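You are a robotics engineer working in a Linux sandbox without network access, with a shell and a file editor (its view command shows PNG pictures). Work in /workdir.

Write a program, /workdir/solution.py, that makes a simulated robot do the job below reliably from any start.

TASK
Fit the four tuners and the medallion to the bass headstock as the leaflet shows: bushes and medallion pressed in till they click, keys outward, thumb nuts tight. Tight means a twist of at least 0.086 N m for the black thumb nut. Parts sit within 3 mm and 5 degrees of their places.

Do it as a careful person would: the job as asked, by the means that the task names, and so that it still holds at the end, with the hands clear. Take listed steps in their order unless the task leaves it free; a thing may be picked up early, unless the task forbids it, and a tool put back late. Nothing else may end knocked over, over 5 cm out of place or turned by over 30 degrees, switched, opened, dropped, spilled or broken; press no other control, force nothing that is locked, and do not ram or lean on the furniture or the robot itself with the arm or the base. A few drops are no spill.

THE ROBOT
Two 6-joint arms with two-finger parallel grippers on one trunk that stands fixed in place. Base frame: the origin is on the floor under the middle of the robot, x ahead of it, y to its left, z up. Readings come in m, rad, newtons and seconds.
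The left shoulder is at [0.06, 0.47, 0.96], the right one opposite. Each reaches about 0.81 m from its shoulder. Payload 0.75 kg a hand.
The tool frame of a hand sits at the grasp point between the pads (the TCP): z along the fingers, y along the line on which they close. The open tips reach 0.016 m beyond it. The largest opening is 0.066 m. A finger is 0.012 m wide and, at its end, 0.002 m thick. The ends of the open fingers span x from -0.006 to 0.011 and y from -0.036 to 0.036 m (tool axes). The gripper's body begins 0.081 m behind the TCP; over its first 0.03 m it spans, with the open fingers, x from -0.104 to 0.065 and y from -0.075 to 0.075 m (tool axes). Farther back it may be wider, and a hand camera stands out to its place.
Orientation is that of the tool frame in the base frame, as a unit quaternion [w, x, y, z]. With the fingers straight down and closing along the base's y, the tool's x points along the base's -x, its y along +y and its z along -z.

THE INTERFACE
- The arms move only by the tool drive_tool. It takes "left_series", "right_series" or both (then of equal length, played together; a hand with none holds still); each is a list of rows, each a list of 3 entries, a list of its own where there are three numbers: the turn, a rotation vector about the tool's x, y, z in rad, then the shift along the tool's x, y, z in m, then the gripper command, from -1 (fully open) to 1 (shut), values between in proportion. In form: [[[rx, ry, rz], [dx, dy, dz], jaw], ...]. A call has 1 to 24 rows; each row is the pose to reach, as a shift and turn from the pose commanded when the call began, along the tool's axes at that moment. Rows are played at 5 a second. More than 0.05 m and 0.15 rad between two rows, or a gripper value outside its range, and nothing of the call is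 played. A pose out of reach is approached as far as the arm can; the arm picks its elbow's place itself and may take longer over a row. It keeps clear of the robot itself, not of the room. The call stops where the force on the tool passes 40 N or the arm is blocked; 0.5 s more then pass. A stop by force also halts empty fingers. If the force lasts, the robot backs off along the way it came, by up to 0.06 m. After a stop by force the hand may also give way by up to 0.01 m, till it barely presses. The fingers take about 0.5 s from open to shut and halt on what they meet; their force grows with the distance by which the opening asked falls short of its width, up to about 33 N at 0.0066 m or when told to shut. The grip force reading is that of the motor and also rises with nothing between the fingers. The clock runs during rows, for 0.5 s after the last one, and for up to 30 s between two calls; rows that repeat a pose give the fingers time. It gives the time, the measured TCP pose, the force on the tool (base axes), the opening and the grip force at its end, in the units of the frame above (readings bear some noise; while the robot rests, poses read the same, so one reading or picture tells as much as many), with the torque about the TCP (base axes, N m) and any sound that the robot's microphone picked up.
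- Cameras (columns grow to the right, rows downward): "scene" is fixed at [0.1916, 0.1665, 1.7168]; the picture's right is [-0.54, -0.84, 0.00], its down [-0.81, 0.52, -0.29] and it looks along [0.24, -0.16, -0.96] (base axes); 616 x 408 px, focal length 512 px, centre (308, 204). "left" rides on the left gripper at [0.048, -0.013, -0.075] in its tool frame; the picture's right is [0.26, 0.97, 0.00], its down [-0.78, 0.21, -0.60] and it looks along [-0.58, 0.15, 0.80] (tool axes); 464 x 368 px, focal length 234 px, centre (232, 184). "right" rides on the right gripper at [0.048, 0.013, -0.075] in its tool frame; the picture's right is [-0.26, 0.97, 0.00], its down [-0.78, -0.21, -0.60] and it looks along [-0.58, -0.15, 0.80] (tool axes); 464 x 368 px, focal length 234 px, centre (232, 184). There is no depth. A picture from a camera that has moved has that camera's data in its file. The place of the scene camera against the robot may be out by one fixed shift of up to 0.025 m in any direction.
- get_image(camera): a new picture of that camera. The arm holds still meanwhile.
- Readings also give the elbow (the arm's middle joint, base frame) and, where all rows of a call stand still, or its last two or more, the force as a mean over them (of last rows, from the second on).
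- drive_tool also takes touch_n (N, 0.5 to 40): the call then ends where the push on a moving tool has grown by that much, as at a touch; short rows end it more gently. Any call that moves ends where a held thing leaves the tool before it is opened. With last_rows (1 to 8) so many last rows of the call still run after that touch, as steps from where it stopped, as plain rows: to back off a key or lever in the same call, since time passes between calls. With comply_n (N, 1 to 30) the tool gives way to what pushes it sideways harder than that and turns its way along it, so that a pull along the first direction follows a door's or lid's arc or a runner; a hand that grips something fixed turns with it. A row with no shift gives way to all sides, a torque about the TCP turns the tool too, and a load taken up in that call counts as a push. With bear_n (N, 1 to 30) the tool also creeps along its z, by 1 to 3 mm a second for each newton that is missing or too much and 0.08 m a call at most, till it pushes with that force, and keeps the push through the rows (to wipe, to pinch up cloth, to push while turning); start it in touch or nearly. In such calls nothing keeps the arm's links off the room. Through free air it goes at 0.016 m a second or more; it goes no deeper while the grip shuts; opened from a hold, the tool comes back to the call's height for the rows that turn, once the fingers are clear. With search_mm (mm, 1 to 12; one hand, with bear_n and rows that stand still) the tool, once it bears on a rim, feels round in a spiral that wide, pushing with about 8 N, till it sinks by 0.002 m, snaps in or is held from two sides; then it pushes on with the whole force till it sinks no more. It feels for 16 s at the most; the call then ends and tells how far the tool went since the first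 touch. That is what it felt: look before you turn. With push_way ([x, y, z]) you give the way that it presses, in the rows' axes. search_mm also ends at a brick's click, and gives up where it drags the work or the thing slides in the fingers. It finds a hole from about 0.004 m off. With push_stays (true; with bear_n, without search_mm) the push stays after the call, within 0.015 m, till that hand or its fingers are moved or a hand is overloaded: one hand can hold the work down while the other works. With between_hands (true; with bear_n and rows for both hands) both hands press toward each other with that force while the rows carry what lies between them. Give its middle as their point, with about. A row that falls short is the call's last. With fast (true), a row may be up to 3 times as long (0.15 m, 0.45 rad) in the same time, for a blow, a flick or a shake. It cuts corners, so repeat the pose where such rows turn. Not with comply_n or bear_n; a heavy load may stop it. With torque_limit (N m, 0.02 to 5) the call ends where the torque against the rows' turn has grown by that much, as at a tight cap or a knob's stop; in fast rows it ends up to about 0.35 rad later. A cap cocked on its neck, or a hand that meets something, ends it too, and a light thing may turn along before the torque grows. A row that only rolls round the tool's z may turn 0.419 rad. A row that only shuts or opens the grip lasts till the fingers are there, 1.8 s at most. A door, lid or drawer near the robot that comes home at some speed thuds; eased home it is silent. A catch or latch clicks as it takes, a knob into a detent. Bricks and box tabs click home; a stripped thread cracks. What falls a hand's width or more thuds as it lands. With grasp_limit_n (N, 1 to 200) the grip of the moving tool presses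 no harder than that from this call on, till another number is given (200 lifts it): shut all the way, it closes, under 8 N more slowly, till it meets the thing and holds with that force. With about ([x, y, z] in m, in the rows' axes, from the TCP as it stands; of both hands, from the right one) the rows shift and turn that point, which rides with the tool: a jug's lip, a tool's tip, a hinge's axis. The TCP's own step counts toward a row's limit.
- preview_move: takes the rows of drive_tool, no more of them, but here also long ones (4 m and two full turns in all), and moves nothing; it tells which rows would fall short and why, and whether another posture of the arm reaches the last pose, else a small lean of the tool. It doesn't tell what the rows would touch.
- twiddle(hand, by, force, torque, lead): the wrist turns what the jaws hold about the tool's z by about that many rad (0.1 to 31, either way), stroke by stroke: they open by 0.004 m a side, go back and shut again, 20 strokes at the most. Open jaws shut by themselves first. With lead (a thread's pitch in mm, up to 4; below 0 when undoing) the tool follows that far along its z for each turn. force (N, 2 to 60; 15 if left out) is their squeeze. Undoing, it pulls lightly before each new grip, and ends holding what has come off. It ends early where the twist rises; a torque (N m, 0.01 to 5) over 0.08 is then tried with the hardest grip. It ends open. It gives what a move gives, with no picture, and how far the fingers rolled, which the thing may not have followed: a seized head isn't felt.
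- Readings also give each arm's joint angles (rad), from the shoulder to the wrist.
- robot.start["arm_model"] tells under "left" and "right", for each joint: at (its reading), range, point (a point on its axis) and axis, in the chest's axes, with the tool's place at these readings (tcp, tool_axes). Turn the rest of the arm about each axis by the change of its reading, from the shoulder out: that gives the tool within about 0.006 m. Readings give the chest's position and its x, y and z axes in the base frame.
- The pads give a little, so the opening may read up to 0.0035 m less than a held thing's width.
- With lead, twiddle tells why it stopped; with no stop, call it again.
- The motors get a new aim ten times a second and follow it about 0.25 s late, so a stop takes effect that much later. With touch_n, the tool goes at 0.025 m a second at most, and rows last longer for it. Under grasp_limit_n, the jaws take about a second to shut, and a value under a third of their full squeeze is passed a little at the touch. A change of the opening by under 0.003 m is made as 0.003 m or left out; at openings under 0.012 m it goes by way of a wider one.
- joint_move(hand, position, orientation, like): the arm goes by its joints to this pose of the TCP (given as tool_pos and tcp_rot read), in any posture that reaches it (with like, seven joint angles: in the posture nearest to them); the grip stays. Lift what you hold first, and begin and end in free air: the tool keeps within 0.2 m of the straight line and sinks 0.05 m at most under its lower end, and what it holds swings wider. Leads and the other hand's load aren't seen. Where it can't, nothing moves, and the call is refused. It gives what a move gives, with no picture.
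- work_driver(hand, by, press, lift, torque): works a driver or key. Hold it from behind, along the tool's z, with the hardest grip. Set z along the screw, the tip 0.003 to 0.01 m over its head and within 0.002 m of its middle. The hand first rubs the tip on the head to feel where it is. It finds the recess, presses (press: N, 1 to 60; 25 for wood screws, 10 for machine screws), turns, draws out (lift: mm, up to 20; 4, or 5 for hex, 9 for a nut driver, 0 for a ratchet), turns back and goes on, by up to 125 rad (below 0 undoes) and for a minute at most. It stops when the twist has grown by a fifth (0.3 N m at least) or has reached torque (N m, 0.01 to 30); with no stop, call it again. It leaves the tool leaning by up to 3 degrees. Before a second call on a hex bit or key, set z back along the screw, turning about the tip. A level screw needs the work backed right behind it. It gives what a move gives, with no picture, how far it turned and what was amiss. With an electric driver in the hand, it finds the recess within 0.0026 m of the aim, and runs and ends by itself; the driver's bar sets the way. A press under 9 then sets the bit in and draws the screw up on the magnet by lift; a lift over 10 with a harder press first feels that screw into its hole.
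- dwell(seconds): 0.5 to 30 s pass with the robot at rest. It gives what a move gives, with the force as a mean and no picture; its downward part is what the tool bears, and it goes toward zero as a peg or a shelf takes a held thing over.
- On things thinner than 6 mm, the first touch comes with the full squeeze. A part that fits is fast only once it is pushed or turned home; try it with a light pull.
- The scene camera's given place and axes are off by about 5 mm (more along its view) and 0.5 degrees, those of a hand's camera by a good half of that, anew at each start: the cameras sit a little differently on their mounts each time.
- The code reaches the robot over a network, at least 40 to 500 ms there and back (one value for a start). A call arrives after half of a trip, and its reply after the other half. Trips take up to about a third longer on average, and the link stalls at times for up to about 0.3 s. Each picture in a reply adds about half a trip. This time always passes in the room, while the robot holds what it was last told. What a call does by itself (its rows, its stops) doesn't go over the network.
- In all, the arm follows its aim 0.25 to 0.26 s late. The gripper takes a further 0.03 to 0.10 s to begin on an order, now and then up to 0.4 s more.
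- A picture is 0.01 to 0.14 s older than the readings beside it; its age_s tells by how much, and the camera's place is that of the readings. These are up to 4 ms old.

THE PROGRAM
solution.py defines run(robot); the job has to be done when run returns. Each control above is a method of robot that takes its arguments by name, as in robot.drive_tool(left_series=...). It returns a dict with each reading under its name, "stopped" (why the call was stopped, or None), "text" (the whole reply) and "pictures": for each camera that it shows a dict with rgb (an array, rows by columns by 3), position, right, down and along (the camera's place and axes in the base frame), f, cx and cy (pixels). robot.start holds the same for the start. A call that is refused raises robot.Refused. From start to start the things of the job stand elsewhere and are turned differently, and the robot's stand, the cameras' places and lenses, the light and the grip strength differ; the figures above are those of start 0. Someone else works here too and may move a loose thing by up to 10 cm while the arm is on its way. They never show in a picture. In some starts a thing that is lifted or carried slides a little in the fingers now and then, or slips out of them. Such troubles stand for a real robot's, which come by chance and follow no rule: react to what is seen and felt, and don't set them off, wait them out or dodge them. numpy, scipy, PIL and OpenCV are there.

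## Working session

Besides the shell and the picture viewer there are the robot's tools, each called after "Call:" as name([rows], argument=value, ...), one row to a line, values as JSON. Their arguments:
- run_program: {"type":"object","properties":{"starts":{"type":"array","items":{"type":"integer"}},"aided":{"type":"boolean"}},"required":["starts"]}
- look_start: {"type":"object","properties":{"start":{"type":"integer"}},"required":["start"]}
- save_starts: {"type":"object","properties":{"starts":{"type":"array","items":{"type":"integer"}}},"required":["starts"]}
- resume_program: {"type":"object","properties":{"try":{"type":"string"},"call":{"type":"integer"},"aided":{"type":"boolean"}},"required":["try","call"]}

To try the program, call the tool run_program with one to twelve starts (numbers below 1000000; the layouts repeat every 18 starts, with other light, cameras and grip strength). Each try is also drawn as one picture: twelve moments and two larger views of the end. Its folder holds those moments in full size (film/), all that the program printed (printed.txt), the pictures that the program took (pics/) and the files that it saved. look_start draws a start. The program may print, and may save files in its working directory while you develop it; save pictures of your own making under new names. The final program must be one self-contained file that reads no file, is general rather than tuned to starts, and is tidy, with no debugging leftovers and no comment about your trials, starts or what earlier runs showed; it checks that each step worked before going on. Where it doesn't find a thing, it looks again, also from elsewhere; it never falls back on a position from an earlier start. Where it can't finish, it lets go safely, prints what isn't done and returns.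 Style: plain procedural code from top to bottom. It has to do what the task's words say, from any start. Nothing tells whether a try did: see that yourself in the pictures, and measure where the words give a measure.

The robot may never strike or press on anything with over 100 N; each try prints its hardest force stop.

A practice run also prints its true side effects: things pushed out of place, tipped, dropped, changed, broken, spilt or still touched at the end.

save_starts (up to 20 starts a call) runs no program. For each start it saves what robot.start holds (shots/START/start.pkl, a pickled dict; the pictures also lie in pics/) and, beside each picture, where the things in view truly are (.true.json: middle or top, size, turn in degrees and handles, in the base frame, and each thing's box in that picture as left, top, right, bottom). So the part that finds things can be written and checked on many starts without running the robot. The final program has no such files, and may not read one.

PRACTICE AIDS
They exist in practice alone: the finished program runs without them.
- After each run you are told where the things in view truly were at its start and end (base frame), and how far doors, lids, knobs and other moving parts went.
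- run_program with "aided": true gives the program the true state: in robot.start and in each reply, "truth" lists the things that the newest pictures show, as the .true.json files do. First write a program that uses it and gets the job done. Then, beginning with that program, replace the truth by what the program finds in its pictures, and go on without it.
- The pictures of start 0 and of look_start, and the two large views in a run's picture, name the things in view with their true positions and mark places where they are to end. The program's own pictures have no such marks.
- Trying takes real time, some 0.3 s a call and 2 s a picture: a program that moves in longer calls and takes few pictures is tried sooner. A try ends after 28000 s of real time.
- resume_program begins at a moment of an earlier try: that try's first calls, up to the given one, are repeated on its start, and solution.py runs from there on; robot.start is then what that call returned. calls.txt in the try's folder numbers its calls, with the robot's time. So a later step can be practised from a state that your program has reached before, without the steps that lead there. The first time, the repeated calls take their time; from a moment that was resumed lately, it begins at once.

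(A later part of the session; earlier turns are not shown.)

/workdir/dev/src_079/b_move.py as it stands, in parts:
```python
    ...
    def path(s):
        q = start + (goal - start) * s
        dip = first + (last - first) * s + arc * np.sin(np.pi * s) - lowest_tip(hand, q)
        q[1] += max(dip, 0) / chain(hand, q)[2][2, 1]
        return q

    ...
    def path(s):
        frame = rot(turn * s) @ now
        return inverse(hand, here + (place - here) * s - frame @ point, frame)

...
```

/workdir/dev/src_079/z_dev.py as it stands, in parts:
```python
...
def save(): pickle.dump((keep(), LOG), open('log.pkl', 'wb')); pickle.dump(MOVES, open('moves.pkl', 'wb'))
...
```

Call:
run_program(starts=[167,168,169,170,171,172,173,174,175,176,177,178])

```text
start 167: the program ran to its end; ended at 2504 s after 1516 calls; force stops 0; side effects: none; picture: runs/080_start167/film.png
truly, at the start (base frame, m): tuner plate middle [0.449, 0.16, 0.746], turned -105.0 degrees; geared string post middle [0.441, -0.069, 0.769], turned -90.0 degrees; tuner plate middle [0.372, 0.328, 0.746], turned -75.0 degrees; geared string post middle [0.441, -0.123, 0.769], turned -90.0 degrees; tuner plate middle [0.568, 0.216, 0.746], turned -83.0 degrees; geared string post middle [0.441, -0.177, 0.769], turned -90.0 degrees; tuner plate middle [0.503, 0.332, 0.746], turned -78.0 degrees; geared string post middle [0.441, -0.231, 0.769], turned -90.0 degrees; brass bush middle [0.361, 0.18, 0.757], turned -90.0 degrees; black thumb nut middle [0.361, -0.07, 0.766], turned -90.0 degrees; brass bush middle [0.361, 0.13, 0.757], turned -90.0 degrees; black thumb nut middle [0.361, -0.12, 0.766], turned -90.0 degrees; brass bush middle [0.361, 0.08, 0.757], turned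 -90.0 degrees; black thumb nut middle [0.361, -0.17, 0.766], turned -90.0 degrees; brass bush middle [0.361, 0.03, 0.757], turned -90.0 degrees; black thumb nut middle [0.361, -0.22, 0.766], turned -90.0 degrees
truly, at the end (base frame, m): tuner plate middle [0.578, 0.017, 0.79], turned 90.0 degrees; geared string post middle [0.512, 0.108, 0.772], turned -69.0 degrees; tuner plate middle [0.578, 0.087, 0.79], turned 90.0 degrees; geared string post middle [0.554, 0.088, 0.772], turned -69.0 degrees; tuner plate middle [0.487, 0.038, 0.79], turned -89.0 degrees; geared string post middle [0.512, 0.038, 0.772], turned -80.0 degrees; tuner plate middle [0.487, 0.108, 0.79], turned -88.0 degrees; geared string post middle [0.554, 0.018, 0.772], turned -82.0 degrees; black thumb nut middle [0.554, 0.111, 0.796], turned -79.0 degrees; black thumb nut middle [0.512, 0.085, 0.796], turned -74.0 degrees; black thumb nut middle [0.554, 0.041, 0.796], turned -101.0 degrees; brass bush middle [0.554, 0.018, 0.78], turned -81.0 degrees; black thumb nut middle [0.512, 0.015, 0.796], turned -83.0 degrees; round blue medallion middle [0.533, -0.024, 0.783], turned -98.0 degrees; black wound coil middle [0.527, 0.478, 0.746], turned -94.0 degrees; cream wound coil middle [0.587, 0.478, 0.746], turned -87.0 degrees
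Trouble with a post: the left hand is not where it was sent
All parts are at their seats.

start 168: the program ran to its end; ended at 2310 s after 1463 calls; force stops 1, the hardest at 40 N; side effects: none; picture: runs/080_start168/film.png
truly, at the start (base frame, m): tuner plate middle [0.462, 0.142, 0.746], turned -95.0 degrees; geared string post middle [0.441, -0.069, 0.769], turned -90.0 degrees; tuner plate middle [0.449, 0.309, 0.746], turned -96.0 degrees; geared string post middle [0.441, -0.123, 0.769], turned -90.0 degrees; tuner plate middle [0.578, 0.178, 0.746], turned -77.0 degrees; geared string post middle [0.441, -0.177, 0.769], turned -90.0 degrees; tuner plate middle [0.561, 0.315, 0.746], turned -62.0 degrees; geared string post middle [0.441, -0.231, 0.769], turned -90.0 degrees; brass bush middle [0.352, 0.163, 0.757], turned -88.0 degrees; black thumb nut middle [0.361, -0.07, 0.766], turned -90.0 degrees; brass bush middle [0.362, 0.129, 0.757], turned -84.0 degrees; black thumb nut middle [0.361, -0.12, 0.766], turned -90.0 degrees; brass bush middle [0.361, 0.08, 0.757], turned -90.0 degrees; black thumb nut middle [0.361, -0.17, 0.766], turned -90.0 degrees; brass bush middle [0.361, 0.03, 0.757], turned -90.0 degrees; black thumb nut middle [0.361, -0.22, 0.766], turned -90.0 degrees
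truly, at the end (base frame, m): tuner plate middle [0.578, 0.017, 0.79], turned 90.0 degrees; geared string post middle [0.512, 0.108, 0.772], turned -79.0 degrees; tuner plate middle [0.578, 0.087, 0.79], turned 90.0 degrees; tuner plate middle [0.488, 0.039, 0.79], turned -90.0 degrees; geared string post middle [0.512, 0.038, 0.772], turned -86.0 degrees; tuner plate middle [0.487, 0.109, 0.79], turned -90.0 degrees; geared string post middle [0.554, 0.018, 0.772], turned -83.0 degrees; black thumb nut middle [0.512, 0.085, 0.796], turned -52.0 degrees; black thumb nut middle [0.554, 0.041, 0.796], turned -61.0 degrees; brass bush middle [0.554, 0.018, 0.78], turned -81.0 degrees; black thumb nut middle [0.512, 0.015, 0.796], turned -85.0 degrees; round blue medallion middle [0.533, -0.024, 0.783], turned -103.0 degrees
Trouble with a plate: stopped in row 6 (left hand): the held thing left the tool; the commanded pose is now the measured one
All parts are at their seats.

start 169: the program ran to its end; ended at 2925 s after 1699 calls; force stops 0; side effects: none; picture: runs/080_start169/film.png
truly, at the start (base frame, m): tuner plate middle [0.465, 0.181, 0.746], turned -120.0 degrees; geared string post middle [0.441, -0.069, 0.769], turned -90.0 degrees; tuner plate middle [0.447, 0.325, 0.746], turned -121.0 degrees; geared string post middle [0.441, -0.123, 0.769], turned -90.0 degrees; tuner plate middle [0.573, 0.219, 0.746], turned -92.0 degrees; geared string post middle [0.441, -0.177, 0.769], turned -90.0 degrees; tuner plate middle [0.607, 0.351, 0.746], turned -84.0 degrees; geared string post middle [0.441, -0.231, 0.769], turned -90.0 degrees; brass bush middle [0.352, 0.193, 0.757], turned -78.0 degrees; black thumb nut middle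 [0.361, -0.07, 0.766], turned -90.0 degrees; brass bush middle [0.368, 0.143, 0.757], turned -92.0 degrees; black thumb nut middle [0.361, -0.12, 0.766], turned -90.0 degrees; brass bush middle [0.361, 0.08, 0.757], turned -90.0 degrees; black thumb nut middle [0.361, -0.17, 0.766], turned -90.0 degrees; brass bush middle [0.361, 0.03, 0.757], turned -90.0 degrees; black thumb nut middle [0.361, -0.22, 0.766], turned -90.0 degrees
truly, at the end (base frame, m): tuner plate middle [0.578, 0.017, 0.79], turned 90.0 degrees; geared string post middle [0.512, 0.108, 0.772], turned -67.0 degrees; tuner plate middle [0.578, 0.088, 0.79], turned 90.0 degrees; geared string post middle [0.554, 0.088, 0.772], turned -74.0 degrees; tuner plate middle [0.488, 0.038, 0.79], turned -90.0 degrees; geared string post middle [0.512, 0.038, 0.772], turned -102.0 degrees; tuner plate middle [0.488, 0.109, 0.79], turned -90.0 degrees; geared string post middle [0.554, 0.018, 0.772], turned -82.0 degrees; black thumb nut middle [0.554, 0.111, 0.796], turned -51.0 degrees; black thumb nut middle [0.512, 0.085, 0.796], turned -58.0 degrees; black thumb nut middle [0.554, 0.041, 0.796], turned 174.0 degrees; brass bush middle [0.554, 0.018, 0.78], turned -87.0 degrees; black thumb nut middle [0.512, 0.015, 0.796], turned -95.0 degrees; round blue medallion middle [0.533, -0.024, 0.783], turned -90.0 degrees; red jumper middle [0.461, 0.484, 0.748], turned -78.0 degrees; steel pole piece middle [0.371, 0.555, 0.755], turned -90.0 degrees
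Trouble with a plate: stopped in row 4 (left hand): the held thing left the tool; the commanded pose is now the measured one
Trouble with a post: stopped in row 5 (left hand): the held thing left the tool; the commanded pose is now the measured one
Trouble with a post: the post is not in the fingers
Trouble with a post: the left hand is not where it was sent
Trouble with a post: stopped in row 8 (right hand): the held thing left the tool; the commanded pose is now the measured one
All parts are at their seats.

start 170: the program ran to its end; ended at 2194 s after 1429 calls; force stops 0; side effects: none; picture: runs/080_start170/film.png
truly, at the start (base frame, m): tuner plate middle [0.454, 0.121, 0.746], turned -86.0 degrees; geared string post middle [0.441, -0.069, 0.769], turned -90.0 degrees; tuner plate middle [0.47, 0.325, 0.746], turned -85.0 degrees; geared string post middle [0.441, -0.123, 0.769], turned -90.0 degrees; tuner plate middle [0.569, 0.184, 0.746], turned -78.0 degrees; geared string post middle [0.441, -0.177, 0.769], turned -90.0 degrees; tuner plate middle [0.58, 0.338, 0.746], turned -94.0 degrees; geared string post middle [0.441, -0.231, 0.769], turned -90.0 degrees; brass bush middle [0.361, 0.18, 0.757], turned -90.0 degrees; black thumb nut middle [0.361, -0.07, 0.766], turned -90.0 degrees; brass bush middle [0.36, 0.115, 0.757], turned -75.0 degrees; black thumb nut middle [0.361, -0.12, 0.766], turned -90.0 degrees; brass bush middle [0.361, 0.08, 0.757], turned -90.0 degrees; black thumb nut middle [0.361, -0.17, 0.766], turned -90.0 degrees; brass bush middle [0.355, 0.015, 0.757], turned -95.0 degrees; black thumb nut middle [0.361, -0.22, 0.766], turned -90.0 degrees
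truly, at the end (base frame, m): tuner plate middle [0.578, 0.018, 0.79], turned 90.0 degrees; geared string post middle [0.512, 0.108, 0.772], turned -81.0 degrees; tuner plate middle [0.579, 0.087, 0.79], turned 91.0 degrees; geared string post middle [0.554, 0.088, 0.772], turned -73.0 degrees; tuner plate middle [0.487, 0.038, 0.79], turned -90.0 degrees; geared string post middle [0.512, 0.038, 0.772], turned -77.0 degrees; tuner plate middle [0.488, 0.108, 0.79], turned -90.0 degrees; geared string post middle [0.554, 0.018, 0.772], turned -77.0 degrees; black thumb nut middle [0.512, 0.085, 0.796], turned -64.0 degrees; black thumb nut middle [0.554, 0.041, 0.796], turned -67.0 degrees; brass bush middle [0.554, 0.018, 0.78], turned -84.0 degrees; black thumb nut middle [0.512, 0.015, 0.796], turned -83.0 degrees; red jumper middle [0.461, 0.484, 0.748], turned -78.0 degrees; black wound coil middle [0.527, 0.478, 0.746], turned -94.0 degrees; cream wound coil middle [0.587, 0.478, 0.746], turned -87.0 degrees
All parts are at their seats.

start 171: the program ran to its end; ended at 2564 s after 1453 calls; force stops 0; side effects: none; picture: runs/080_start171/film.png
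truly, at the start (base frame, m): tuner plate middle [0.446, 0.148, 0.746], turned -73.0 degrees; geared string post middle [0.441, -0.069, 0.769], turned -90.0 degrees; tuner plate middle [0.445, 0.299, 0.746], turned -90.0 degrees; geared string post middle [0.441, -0.123, 0.769], turned -90.0 degrees; tuner plate middle [0.558, 0.193, 0.746], turned -92.0 degrees; geared string post middle [0.441, -0.177, 0.769], turned -90.0 degrees; tuner plate middle [0.58, 0.336, 0.746], turned -101.0 degrees; geared string post middle [0.441, -0.231, 0.769], turned -90.0 degrees; brass bush middle [0.361, 0.18, 0.757], turned -90.0 degrees; black thumb nut middle [0.361, -0.07, 0.766], turned -90.0 degrees; brass bush middle [0.361, 0.13, 0.757], turned -90.0 degrees; black thumb nut middle [0.361, -0.12, 0.766], turned -90.0 degrees; brass bush middle [0.361, 0.08, 0.757], turned -90.0 degrees; black thumb nut middle [0.361, -0.17, 0.766], turned -90.0 degrees; brass bush middle [0.361, 0.03, 0.757], turned -90.0 degrees; black thumb nut middle [0.361, -0.22, 0.766], turned -90.0 degrees
truly, at the end (base frame, m): tuner plate middle [0.578, 0.017, 0.79], turned 90.0 degrees; geared string post middle [0.512, 0.108, 0.772], turned -78.0 degrees; tuner plate middle [0.578, 0.088, 0.79], turned 90.0 degrees; geared string post middle [0.554, 0.088, 0.772], turned -73.0 degrees; tuner plate middle [0.487, 0.039, 0.79], turned -90.0 degrees; geared string post middle [0.512, 0.038, 0.772], turned -80.0 degrees; tuner plate middle [0.488, 0.109, 0.79], turned -90.0 degrees; geared string post middle [0.554, 0.018, 0.772], turned -74.0 degrees; black thumb nut middle [0.512, 0.085, 0.796], turned -64.0 degrees; black thumb nut middle [0.554, 0.041, 0.796], turned -66.0 degrees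; brass bush middle [0.554, 0.018, 0.78], turned -78.0 degrees; black thumb nut middle [0.512, 0.015, 0.796], turned -96.0 degrees; black wound coil middle [0.527, 0.478, 0.746], turned -94.0 degrees; cream wound coil middle [0.587, 0.478, 0.746], turned -87.0 degrees
All parts are at their seats.

start 172: the program ran to its end; ended at 2279 s after 1497 calls; force stops 0; side effects: none; picture: runs/080_start172/film.png
truly, at the start (base frame, m): tuner plate middle [0.452, 0.125, 0.746], turned -86.0 degrees; geared string post middle [0.441, -0.069, 0.769], turned -90.0 degrees; tuner plate middle [0.443, 0.311, 0.746], turned -107.0 degrees; geared string post middle [0.441, -0.123, 0.769], turned -90.0 degrees; tuner plate middle [0.557, 0.202, 0.746], turned -80.0 degrees; geared string post middle [0.441, -0.177, 0.769], turned -90.0 degrees; tuner plate middle [0.583, 0.346, 0.746], turned -77.0 degrees; geared string post middle [0.441, -0.231, 0.769], turned -90.0 degrees; brass bush middle [0.361, 0.18, 0.757], turned -90.0 degrees; black thumb nut middle [0.361, -0.07, 0.766], turned -90.0 degrees; brass bush middle [0.361, 0.129, 0.757], turned -86.0 degrees; black thumb nut middle [0.361, -0.12, 0.766], turned -90.0 degrees; brass bush middle [0.361, 0.08, 0.757], turned -90.0 degrees; black thumb nut middle [0.361, -0.17, 0.766], turned -90.0 degrees; brass bush middle [0.354, 0.045, 0.757], turned -94.0 degrees; black thumb nut middle [0.361, -0.22, 0.766], turned -90.0 degrees
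truly, at the end (base frame, m): tuner plate middle [0.577, 0.017, 0.79], turned 89.0 degrees; geared string post middle [0.512, 0.108, 0.772], turned -75.0 degrees; tuner plate middle [0.579, 0.087, 0.79], turned 90.0 degrees; geared string post middle [0.554, 0.088, 0.772], turned -68.0 degrees; tuner plate middle [0.487, 0.039, 0.79], turned -90.0 degrees; geared string post middle [0.512, 0.038, 0.772], turned -83.0 degrees; tuner plate middle [0.487, 0.109, 0.79], turned -90.0 degrees; geared string post middle [0.554, 0.018, 0.772], turned -76.0 degrees; black thumb nut middle [0.554, 0.111, 0.796], turned -55.0 degrees; black thumb nut middle [0.512, 0.085, 0.796], turned -63.0 degrees; black thumb nut middle [0.554, 0.041, 0.796], turned -67.0 degrees; brass bush middle [0.554, 0.018, 0.78], turned -89.0 degrees; black thumb nut middle [0.512, 0.015, 0.796], turned -95.0 degrees; black wound coil middle [0.527, 0.478, 0.746], turned -94.0 degrees; cream wound coil middle [0.587, 0.478, 0.746], turned -87.0 degrees
All parts are at their seats.

start 173: the program ran to its end; ended at 2259 s after 1437 calls; force stops 1, the hardest at 40 N; side effects: none; picture: runs/080_start173/film.png
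truly, at the start (base frame, m): tuner plate middle [0.465, 0.171, 0.746], turned -104.0 degrees; geared string post middle [0.441, -0.069, 0.769], turned -90.0 degrees; tuner plate middle [0.407, 0.273, 0.746], turned -95.0 degrees; geared string post middle [0.441, -0.123, 0.769], turned -90.0 degrees; tuner plate middle [0.576, 0.194, 0.746], turned -84.0 degrees; geared string post middle [0.441, -0.177, 0.769], turned -90.0 degrees; tuner plate middle [0.569, 0.319, 0.746], turned -63.0 degrees; geared string post middle [0.441, -0.231, 0.769], turned -90.0 degrees; brass bush middle [0.352, 0.166, 0.757], turned -80.0 degrees; black thumb nut middle [0.361, -0.07, 0.766], turned -90.0 degrees; brass bush middle [0.361, 0.13, 0.757], turned -90.0 degrees; black thumb nut middle [0.361, -0.12, 0.766], turned -90.0 degrees; brass bush middle [0.361, 0.08, 0.757], turned -90.0 degrees; black thumb nut middle [0.361, -0.17, 0.766], turned -90.0 degrees; brass bush middle [0.373, 0.016, 0.757], turned -89.0 degrees; black thumb nut middle [0.361, -0.22, 0.766], turned -90.0 degrees
truly, at the end (base frame, m): tuner plate middle [0.578, 0.017, 0.79], turned 90.0 degrees; geared string post middle [0.512, 0.108, 0.772], turned -74.0 degrees; tuner plate middle [0.578, 0.088, 0.79], turned 90.0 degrees; tuner plate middle [0.487, 0.039, 0.79], turned -90.0 degrees; geared string post middle [0.512, 0.038, 0.772], turned -80.0 degrees; tuner plate middle [0.488, 0.108, 0.79], turned -89.0 degrees; geared string post middle [0.554, 0.018, 0.772], turned -86.0 degrees; black thumb nut middle [0.554, 0.111, 0.796], turned -65.0 degrees; black thumb nut middle [0.512, 0.085, 0.796], turned -76.0 degrees; black thumb nut middle [0.554, 0.041, 0.796], turned -96.0 degrees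; brass bush middle [0.554, 0.018, 0.78], turned -77.0 degrees; black thumb nut middle [0.512, 0.015, 0.796], turned -97.0 degrees; round blue medallion middle [0.533, -0.024, 0.783], turned -101.0 degrees; red jumper middle [0.461, 0.484, 0.748], turned -78.0 degrees; black wound coil middle [0.527, 0.478, 0.746], turned -94.0 degrees; cream wound coil middle [0.587, 0.478, 0.746], turned -87.0 degrees
All parts are at their seats.

start 174: the program ran to its end; ended at 2608 s after 1513 calls; force stops 0; side effects: none; picture: runs/080_start174/film.png
truly, at the start (base frame, m): tuner plate middle [0.451, 0.163, 0.746], turned -77.0 degrees; geared string post middle [0.441, -0.069, 0.769], turned -90.0 degrees; tuner plate middle [0.407, 0.343, 0.746], turned -111.0 degrees; geared string post middle [0.441, -0.123, 0.769], turned -90.0 degrees; tuner plate middle [0.553, 0.22, 0.746], turned -89.0 degrees; geared string post middle [0.441, -0.177, 0.769], turned -90.0 degrees; tuner plate middle [0.67, 0.317, 0.746], turned -89.0 degrees; geared string post middle [0.441, -0.231, 0.769], turned -90.0 degrees; brass bush middle [0.369, 0.166, 0.757], turned -97.0 degrees; black thumb nut middle [0.361, -0.07, 0.766], turned -90.0 degrees; brass bush middle [0.361, 0.13, 0.757], turned -90.0 degrees; black thumb nut middle [0.361, -0.12, 0.766], turned -90.0 degrees; brass bush middle [0.35, 0.093, 0.757], turned -88.0 degrees; black thumb nut middle [0.361, -0.17, 0.766], turned -90.0 degrees; brass bush middle [0.372, 0.048, 0.757], turned -89.0 degrees; black thumb nut middle [0.361, -0.22, 0.766], turned -90.0 degrees
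truly, at the end (base frame, m): tuner plate middle [0.578, 0.018, 0.79], turned 90.0 degrees; geared string post middle [0.512, 0.108, 0.772], turned -74.0 degrees; tuner plate middle [0.579, 0.087, 0.79], turned 90.0 degrees; geared string post middle [0.554, 0.088, 0.772], turned -70.0 degrees; tuner plate middle [0.487, 0.109, 0.79], turned -89.0 degrees; geared string post middle [0.512, 0.038, 0.772], turned -77.0 degrees; tuner plate middle [0.487, 0.039, 0.79], turned -90.0 degrees; geared string post middle [0.554, 0.018, 0.772], turned -77.0 degrees; black thumb nut middle [0.554, 0.111, 0.796], turned -68.0 degrees; black thumb nut middle [0.512, 0.085, 0.796], turned -74.0 degrees; black thumb nut middle [0.554, 0.041, 0.796], turned -62.0 degrees; brass bush middle [0.554, 0.018, 0.78], turned -70.0 degrees; black thumb nut middle [0.512, 0.015, 0.796], turned -102.0 degrees; round blue medallion middle [0.533, -0.024, 0.783], turned -102.0 degrees; red jumper middle [0.461, 0.484, 0.748], turned -78.0 degrees; black wound coil middle [0.527, 0.478, 0.746], turned -94.0 degrees
All parts are at their seats.

start 175: the program ran to its end; ended at 2337 s after 1509 calls; force stops 0; side effects: none; picture: runs/080_start175/film.png
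truly, at the start (base frame, m): tuner plate middle [0.47, 0.202, 0.746], turned -86.0 degrees; geared string post middle [0.441, -0.069, 0.769], turned -90.0 degrees; tuner plate middle [0.452, 0.329, 0.746], turned -127.0 degrees; geared string post middle [0.441, -0.123, 0.769], turned -90.0 degrees; tuner plate middle [0.571, 0.21, 0.746], turned -89.0 degrees; geared string post middle [0.441, -0.177, 0.769], turned -90.0 degrees; tuner plate middle [0.697, 0.293, 0.746], turned -102.0 degrees; geared string post middle [0.441, -0.231, 0.769], turned -90.0 degrees; brass bush middle [0.361, 0.18, 0.757], turned -95.0 degrees; black thumb nut middle [0.361, -0.07, 0.766], turned -90.0 degrees; brass bush middle [0.355, 0.115, 0.757], turned -86.0 degrees; black thumb nut middle [0.361, -0.12, 0.766], turned -90.0 degrees; brass bush middle [0.361, 0.08, 0.757], turned -90.0 degrees; black thumb nut middle [0.361, -0.17, 0.766], turned -90.0 degrees; brass bush middle [0.361, 0.03, 0.757], turned -90.0 degrees; black thumb nut middle [0.361, -0.22, 0.766], turned -90.0 degrees
truly, at the end (base frame, m): tuner plate middle [0.578, 0.018, 0.79], turned 90.0 degrees; geared string post middle [0.512, 0.108, 0.772], turned -77.0 degrees; tuner plate middle [0.578, 0.087, 0.79], turned 90.0 degrees; geared string post middle [0.554, 0.088, 0.772], turned -65.0 degrees; tuner plate middle [0.487, 0.109, 0.79], turned -90.0 degrees; geared string post middle [0.512, 0.038, 0.772], turned -88.0 degrees; tuner plate middle [0.488, 0.038, 0.79], turned -90.0 degrees; geared string post middle [0.554, 0.019, 0.772], turned -76.0 degrees; black thumb nut middle [0.554, 0.111, 0.796], turned -65.0 degrees; black thumb nut middle [0.512, 0.085, 0.796], turned -76.0 degrees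; black thumb nut middle [0.554, 0.041, 0.796], turned -86.0 degrees; brass bush middle [0.554, 0.019, 0.78], turned -76.0 degrees; black thumb nut middle [0.512, 0.015, 0.796], turned -93.0 degrees; round blue medallion middle [0.533, -0.024, 0.783], turned -102.0 degrees; tuner leaflet middle [0.704, -0.067, 0.873], turned -101.0 degrees
Trouble with a plate: stopped in row 4 (left hand): the held thing left the tool; the commanded pose is now the measured one
All parts are at their seats.

start 176: the program ran to its end; ended at 2334 s after 1566 calls; force stops 0; side effects: none; picture: runs/080_start176/film.png
truly, at the start (base frame, m): tuner plate middle [0.461, 0.171, 0.746], turned -117.0 degrees; geared string post middle [0.441, -0.069, 0.769], turned -90.0 degrees; tuner plate middle [0.409, 0.295, 0.746], turned -127.0 degrees; geared string post middle [0.441, -0.123, 0.769], turned -90.0 degrees; tuner plate middle [0.591, 0.203, 0.746], turned -87.0 degrees; geared string post middle [0.441, -0.177, 0.769], turned -90.0 degrees; tuner plate middle [0.697, 0.299, 0.746], turned -47.0 degrees; geared string post middle [0.441, -0.231, 0.769], turned -90.0 degrees; brass bush middle [0.358, 0.165, 0.757], turned -92.0 degrees; black thumb nut middle [0.361, -0.07, 0.766], turned -90.0 degrees; brass bush middle [0.368, 0.115, 0.757], turned -98.0 degrees; black thumb nut middle [0.361, -0.12, 0.766], turned -90.0 degrees; brass bush middle [0.361, 0.08, 0.757], turned -90.0 degrees; black thumb nut middle [0.361, -0.17, 0.766], turned -90.0 degrees; brass bush middle [0.353, 0.016, 0.757], turned -89.0 degrees; black thumb nut middle [0.361, -0.22, 0.766], turned -90.0 degrees
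truly, at the end (base frame, m): tuner plate middle [0.578, 0.017, 0.79], turned 90.0 degrees; geared string post middle [0.512, 0.108, 0.772], turned -80.0 degrees; tuner plate middle [0.579, 0.087, 0.79], turned 90.0 degrees; tuner plate middle [0.487, 0.108, 0.79], turned -90.0 degrees; geared string post middle [0.512, 0.038, 0.772], turned -82.0 degrees; tuner plate middle [0.488, 0.039, 0.79], turned -90.0 degrees; geared string post middle [0.554, 0.018, 0.772], turned -83.0 degrees; black thumb nut middle [0.512, 0.085, 0.796], turned -72.0 degrees; black thumb nut middle [0.554, 0.041, 0.796], turned -79.0 degrees; brass bush middle [0.554, 0.018, 0.78], turned -66.0 degrees; black thumb nut middle [0.512, 0.015, 0.796], turned -79.0 degrees; red jumper middle [0.461, 0.484, 0.748], turned -78.0 degrees; black wound coil middle [0.527, 0.478, 0.746], turned -94.0 degrees; cream wound coil middle [0.587, 0.478, 0.746], turned -87.0 degrees; tuner leaflet middle [0.712, -0.062, 0.873], turned -87.0 degrees
All parts are at their seats.

start 177: the program ran to its end; ended at 2176 s after 1440 calls; force stops 0; side effects: none; picture: runs/080_start177/film.png
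truly, at the start (base frame, m): tuner plate middle [0.445, 0.088, 0.746], turned -90.0 degrees; geared string post middle [0.441, -0.069, 0.769], turned -90.0 degrees; tuner plate middle [0.428, 0.304, 0.746], turned -120.0 degrees; geared string post middle [0.441, -0.123, 0.769], turned -90.0 degrees; tuner plate middle [0.512, 0.196, 0.746], turned -84.0 degrees; geared string post middle [0.441, -0.177, 0.769], turned -90.0 degrees; tuner plate middle [0.56, 0.351, 0.746], turned -87.0 degrees; geared string post middle [0.441, -0.231, 0.769], turned -90.0 degrees; brass bush middle [0.371, 0.166, 0.757], turned -93.0 degrees; black thumb nut middle [0.361, -0.07, 0.766], turned -90.0 degrees; brass bush middle [0.352, 0.116, 0.757], turned -87.0 degrees; black thumb nut middle [0.361, -0.12, 0.766], turned -90.0 degrees; brass bush middle [0.361, 0.08, 0.757], turned -90.0 degrees; black thumb nut middle [0.361, -0.17, 0.766], turned -90.0 degrees; brass bush middle [0.361, 0.03, 0.757], turned -90.0 degrees; black thumb nut middle [0.361, -0.22, 0.766], turned -90.0 degrees
truly, at the end (base frame, m): tuner plate middle [0.578, 0.018, 0.79], turned 90.0 degrees; geared string post middle [0.512, 0.108, 0.772], turned -60.0 degrees; tuner plate middle [0.578, 0.088, 0.79], turned 90.0 degrees; tuner plate middle [0.487, 0.039, 0.79], turned -90.0 degrees; geared string post middle [0.512, 0.038, 0.772], turned -80.0 degrees; tuner plate middle [0.488, 0.109, 0.79], turned -91.0 degrees; geared string post middle [0.554, 0.018, 0.772], turned -76.0 degrees; black thumb nut middle [0.512, 0.085, 0.796], turned -76.0 degrees; black thumb nut middle [0.554, 0.041, 0.796], turned -64.0 degrees; brass bush middle [0.554, 0.018, 0.78], turned -81.0 degrees; black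 thumb nut middle [0.512, 0.015, 0.796], turned -93.0 degrees
All parts are at their seats.

start 178: the program ran to its end; ended at 2278 s after 1497 calls; force stops 0; side effects: none; picture: runs/080_start178/film.png
truly, at the start (base frame, m): tuner plate middle [0.45, 0.182, 0.746], turned -67.0 degrees; geared string post middle [0.441, -0.069, 0.769], turned -90.0 degrees; tuner plate middle [0.414, 0.327, 0.746], turned -74.0 degrees; geared string post middle [0.441, -0.123, 0.769], turned -90.0 degrees; tuner plate middle [0.579, 0.196, 0.746], turned -77.0 degrees; geared string post middle [0.441, -0.177, 0.769], turned -90.0 degrees; tuner plate middle [0.579, 0.319, 0.746], turned -84.0 degrees; geared string post middle [0.441, -0.231, 0.769], turned -90.0 degrees; brass bush middle [0.354, 0.166, 0.757], turned -99.0 degrees; black thumb nut middle [0.361, -0.07, 0.766], turned -90.0 degrees; brass bush middle [0.361, 0.13, 0.757], turned -90.0 degrees; black thumb nut middle [0.361, -0.12, 0.766], turned -90.0 degrees; brass bush middle [0.361, 0.08, 0.757], turned -90.0 degrees; black thumb nut middle [0.361, -0.17, 0.766], turned -90.0 degrees; brass bush middle [0.368, 0.015, 0.757], turned -90.0 degrees; black thumb nut middle [0.361, -0.22, 0.766], turned -90.0 degrees
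truly, at the end (base frame, m): tuner plate middle [0.578, 0.017, 0.79], turned 89.0 degrees; geared string post middle [0.512, 0.108, 0.772], turned -65.0 degrees; tuner plate middle [0.579, 0.087, 0.79], turned 91.0 degrees; tuner plate middle [0.487, 0.039, 0.79], turned -90.0 degrees; geared string post middle [0.512, 0.038, 0.772], turned -80.0 degrees; tuner plate middle [0.488, 0.109, 0.79], turned -90.0 degrees; geared string post middle [0.554, 0.018, 0.772], turned -78.0 degrees; black thumb nut middle [0.554, 0.111, 0.796], turned -60.0 degrees; black thumb nut middle [0.512, 0.085, 0.796], turned -108.0 degrees; black thumb nut middle [0.554, 0.041, 0.796], turned -87.0 degrees; brass bush middle [0.554, 0.018, 0.78], turned -83.0 degrees; black thumb nut middle [0.512, 0.015, 0.796], turned -97.0 degrees
All parts are at their seats.
```

```bash
cd /workdir; ls runs/080_start169 ; ls runs/080_start169/pics | wc -l; ls runs/080_start169/pics | tail -8; cat runs/080_start169/printed.txt; tail -3 runs/080_start169/calls.txt; ls runs/080_start167/pics | tail -4
```

```text
calls.txt
film
film.png
pics
printed.txt
solution.py
700
931_left.json
931_left.png
933_left.json
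933_left.png
935_left.json
935_left.png
937_left.json
937_left.png
Trouble with a plate: stopped in row 4 (left hand): the held thing left the tool; the commanded pose is now the measured one
Trouble with a post: stopped in row 5 (left hand): the held thing left the tool; the commanded pose is now the measured one
Trouble with a post: the post is not in the fingers
Trouble with a post: the left hand is not where it was sent
Trouble with a post: stopped in row 8 (right hand): the held thing left the tool; the commanded pose is now the measured one
All parts are at their seats.
1697 2920.3 s drive_tool
1698 2921.6 s drive_tool
1699 2924.8 s drive_tool
992_right.json
992_right.png
995_left.json
995_left.png
```

```bash
cd /workdir; cat > dev/last.py <<'EOF'
import sys,glob,os,re
from PIL import Image, ImageDraw
def pics(d):
    return sorted(glob.glob(d+'/pics/*.png'), key=lambda p:int(os.path.basename(p).split('_')[0]))
def sheet(items,cols,out,w=348,h=276):
    rows=(len(items)+cols-1)//cols
    im=Image.new('RGB',(cols*w,rows*h))
    for i,(p,t) in enumerate(items):
        a=Image.open(p).convert('RGB').resize((w,h),Image.LANCZOS); ImageDraw.Draw(a).text((4,4),t,fill=(255,0,0)); im.paste(a,((i%cols)*w,(i//cols)*h))
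    im.save(out)
if __name__=='__main__':
    run=int(sys.argv[1])
    if len(sys.argv)==2:
        sheet([(pics(d)[-1],d[-3:]) for d in sorted(glob.glob(f'/workdir/runs/{run:03d}_start*'))],4,'/workdir/v/m.png')
    else:
        d=f'/workdir/runs/{run:03d}_start{sys.argv[2]}'; a,b=int(sys.argv[3]),int(sys.argv[4]); step=int(sys.argv[5]) if len(sys.argv)>5 else 1
        L=[(p,os.path.basename(p)[:-4]) for p in pics(d) if a<=int(os.path.basename(p).split('_')[0])<=b][::step]
        print(len(L)); sheet(L[:30],6,'/workdir/v/m.png',260,206)
EOF
python dev/last.py 80
```

```text
(no output)
```

View /workdir/v/m.png

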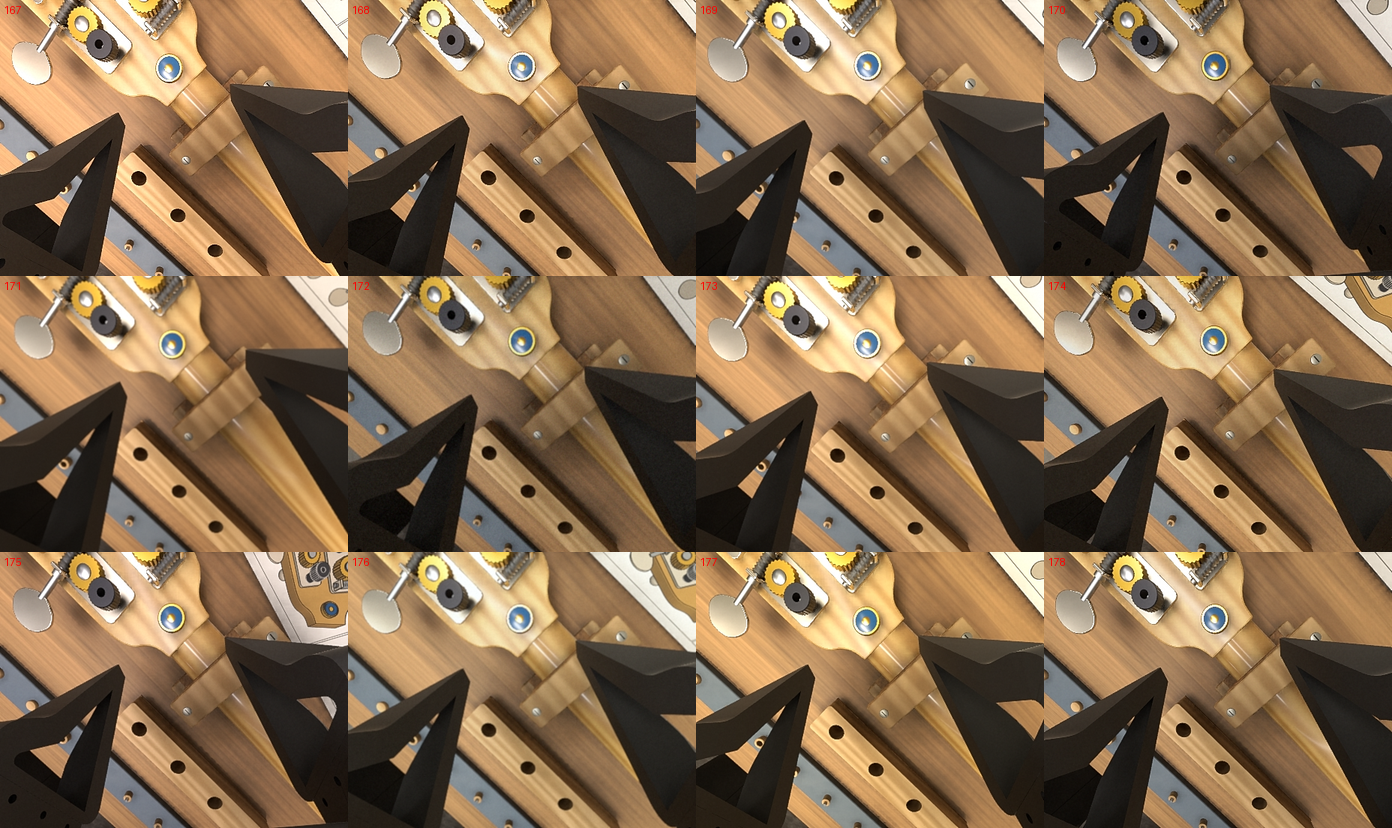

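```bash
cd /workdir; ls runs/080_start169/pics/*.png | sed 's/.*\///; s/.png//' | sort -n | tail -130 | tr '\n' ' '; echo; grep -n joint_move runs/080_start169/calls.txt | tr '\n' '|'; echo; grep -n joint_move runs/080_start167/calls.txt | tail -8 | tr '\n' '|'
```

```text
1337_left 1341_left 1346_right 1348_right 1350_right 1355_left 1367_left 1372_left 1374_left 1376_left 1379_left 1381_left 1383_left 1387_left 1391_left 1398_left 1400_left 1402_left 1405_left 1407_left 1409_left 1412_left 1423_left 1428_left 1430_left 1432_left 1435_left 1437_left 1439_left 1443_left 1452_left 1454_left 1456_left 1458_left 1460_left 1462_left 1464_left 1466_left 1468_left 1470_left 1472_left 1474_left 1476_left 1480_right 1484_left 1486_left 1488_left 1491_left 1496_left 1500_left 1505_right 1507_right 1509_right 1514_left 1535_left 1540_left 1542_left 1544_left 1548_right 1550_right 1552_right 1555_right 1561_right 1568_right 1570_right 1572_right 1575_left 1577_left 1579_left 1581_left 1583_left 1585_left 1587_left 1589_left 1591_left 1593_left 1596_right 1599_right 1601_right 1603_right 1606_right 1610_right 1614_right 1618_left 1620_left 1622_left 1627_right 1635_right 1640_right 1642_right 1644_right 1648_left 1650_left 1652_left 1654_left 1656_left 1658_left 1660_left 1662_left 1664_left 1666_left 1669_right 1671_right 1673_right 1676_right 1678_right 1680_right 1683_right 1686_right 1690_right 1695_left 1697_left 1699_left 1704_right 1716_right 1722_right 1724_right 1726_right 1729_right 1731_right 1733_right 1737_right 1742_right 1747_right 1751_right 1752_right 1757_right 1759_right 1761_right 1763_right 
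1:1 0.9 s joint_move|2:2 1.9 s joint_move|506:506 774.6 s joint_move|507:507 775.6 s joint_move|744:744 1229.9 s joint_move|745:745 1230.9 s joint_move|939:939 1614.6 s joint_move|940:940 1615.6 s joint_move|1318:1318 2348.3 s joint_move|1319:1319 2349.3 s joint_move|1373:1373 2422.4 s joint_move|1486:1486 2597.9 s joint_move|1487:1487 2599.0 s joint_move|
1:1 0.9 s joint_move|2:2 1.8 s joint_move|723:723 1132.7 s joint_move|724:724 1133.6 s joint_move|868:868 1410.9 s joint_move|869:869 1411.9 s joint_move|1239:1239 2090.2 s joint_move|
```

```bash
cd /workdir; python dev/last.py 80 169 1355 1462
```

```text
31
```

View /workdir/v/m.png

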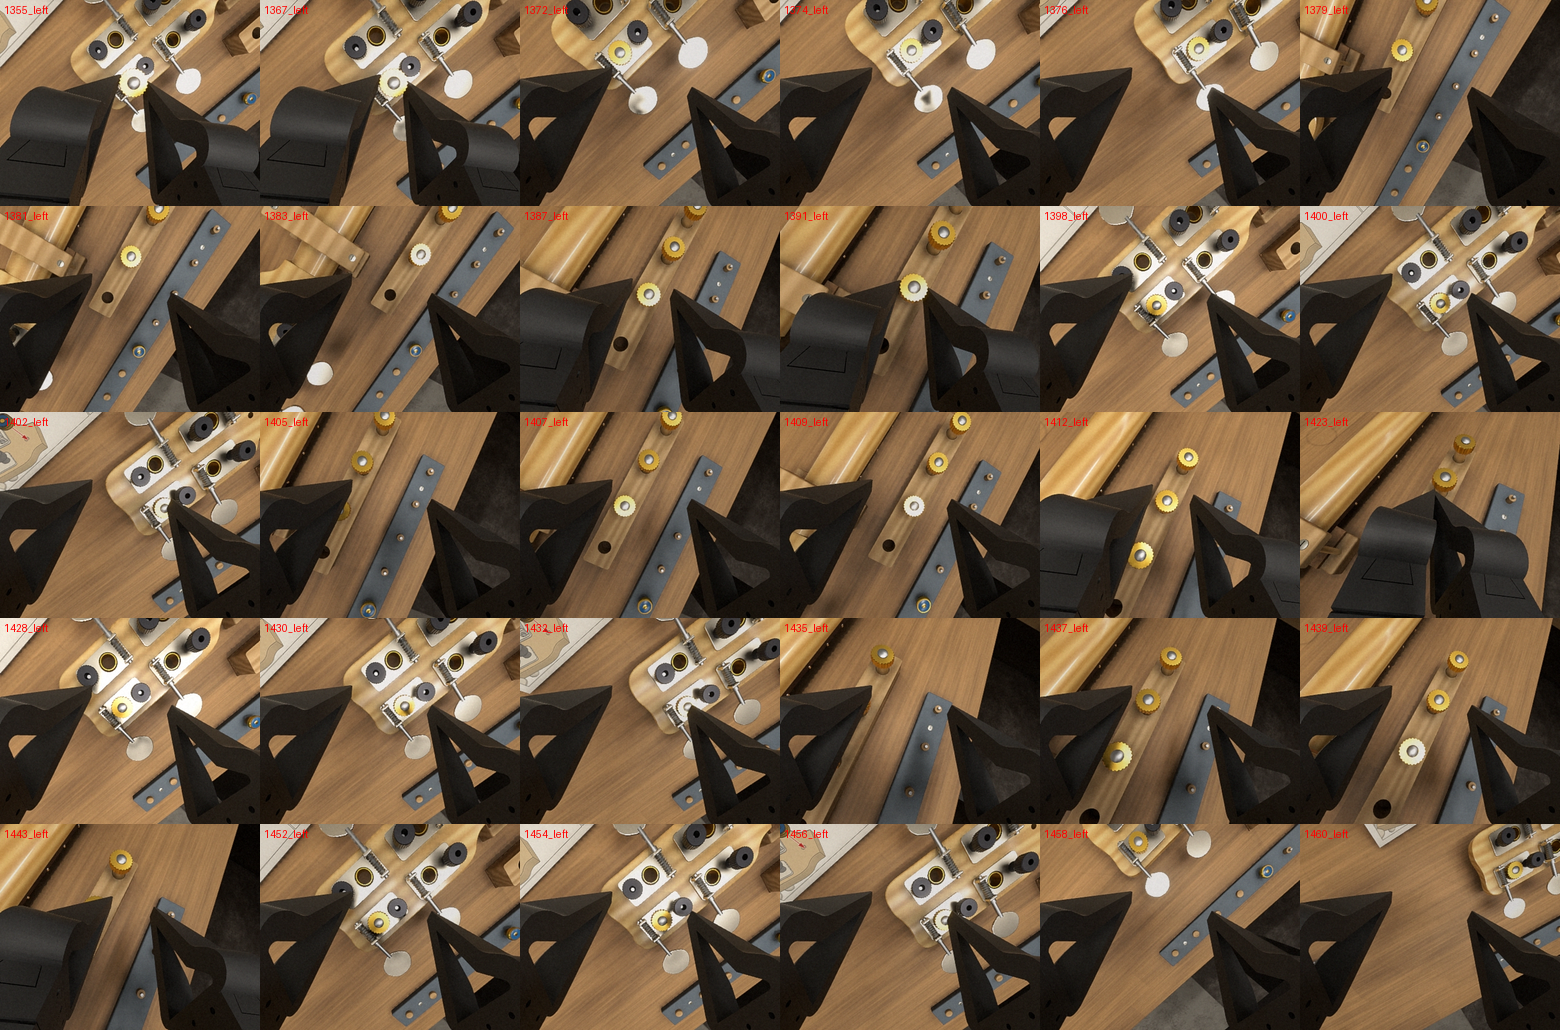

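```bash
cd /workdir; python dev/last.py 80 169 1476 1735 3; cp v/m.png v/m1.png; ls runs/080_start167/pics/*.png | sed 's/.*\///; s/.png//' | sort -n | tail -105 | head -60 | tr '\n' ' '; echo; ls runs/080_start169/pics/*.png | sed 's/.*\///; s/.png//' | sort -n | tail -200 | head -72 | tr '\n' ' '
```

```text
27
990_right 992_right 995_left 1083_left 1085_left 1087_left 1092_right 1094_right 1096_right 1099_right 1103_right 1107_right 1111_right 1116_right 1118_right 1120_right 1123_left 1225_left 1227_left 1229_left 1232_left 1235_left 1239_left 1245_right 1247_right 1249_right 1254_left 1276_left 1281_left 1283_left 1285_left 1288_left 1290_left 1292_left 1295_left 1297_left 1299_left 1302_left 1314_left 1316_left 1318_left 1321_left 1323_left 1326_left 1329_right 1333_left 1335_left 1337_left 1340_left 1343_left 1347_left 1352_right 1354_right 1356_right 1361_left 1381_left 1383_left 1388_right 1390_right 1393_right 
693_left 695_left 700_left 709_left 711_left 713_left 717_left 719_left 721_left 724_left 726_left 728_left 732_left 738_left 742_left 747_left 752_left 754_left 756_left 758_left 893_left 895_left 897_left 902_left 904_left 906_left 909_left 914_left 918_left 926_left 931_left 933_left 935_left 937_left 1025_left 1027_left 1029_left 1032_left 1034_left 1036_left 1040_left 1045_left 1049_left 1057_left 1062_left 1064_left 1066_left 1068_left 1078_left 1080_left 1082_left 1084_left 1186_left 1188_left 1190_left 1195_right 1197_right 1199_right 1202_right 1206_right 1210_right 1214_right 1219_right 1221_right 1223_right 1226_left 1325_left 1327_left 1329_left 1332_left 1337_left 1341_left 
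```

View /workdir/v/m1.png

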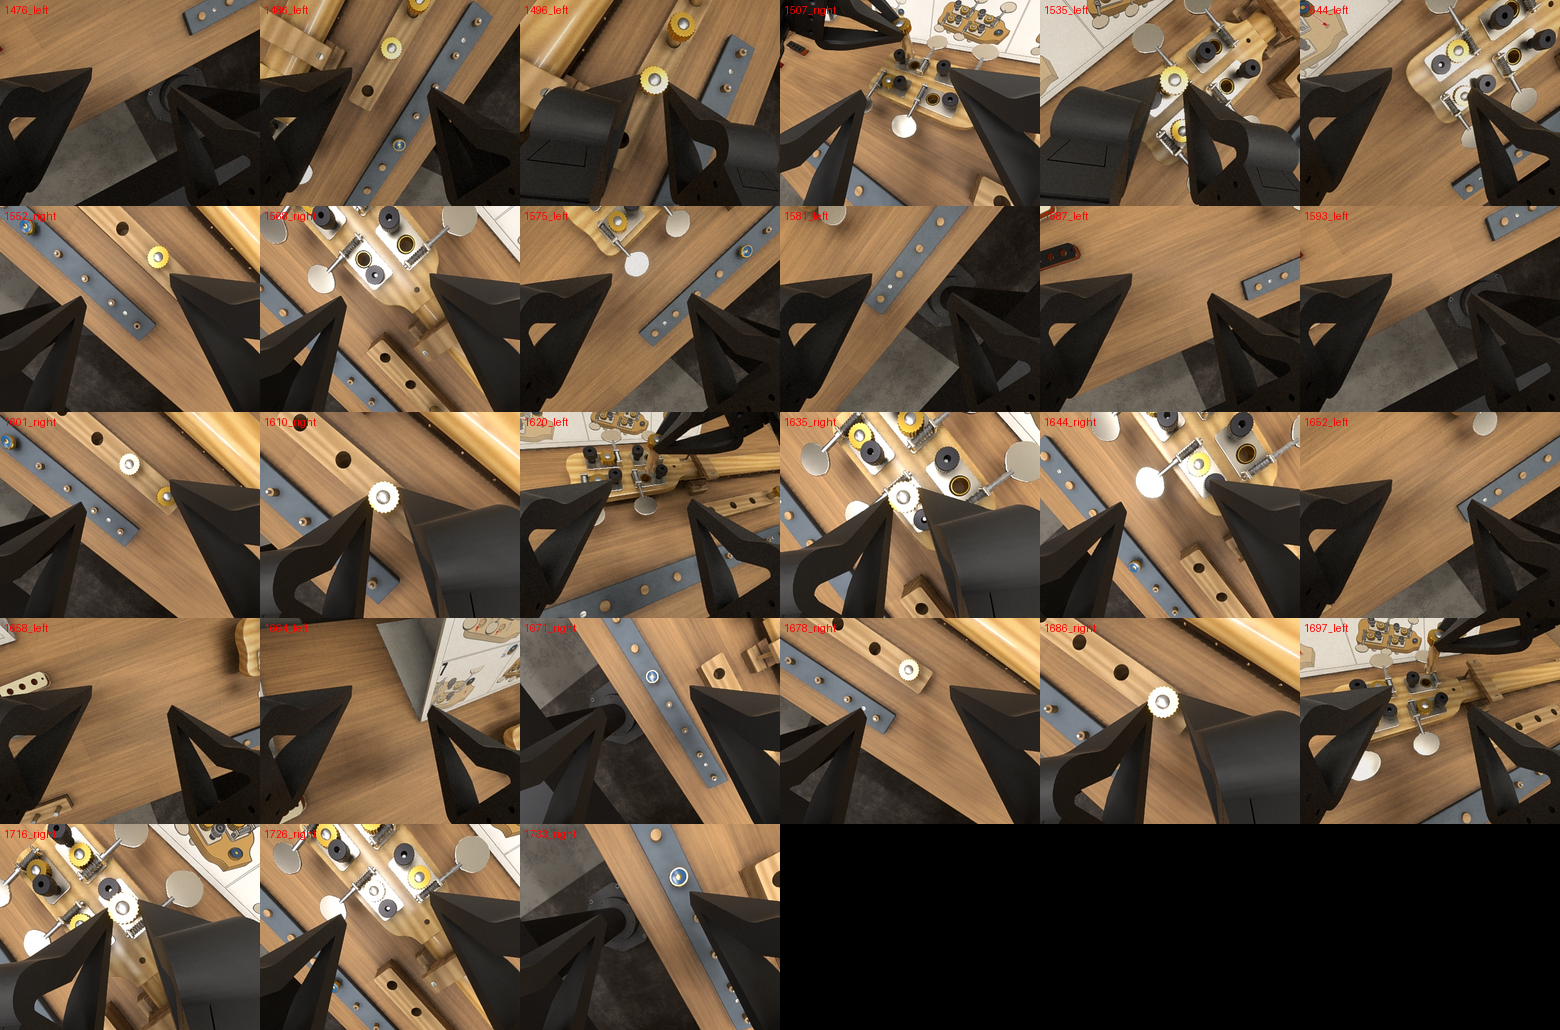

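```bash
cd /workdir; python dev/last.py 80 167 1281 1347
```

```text
23
```

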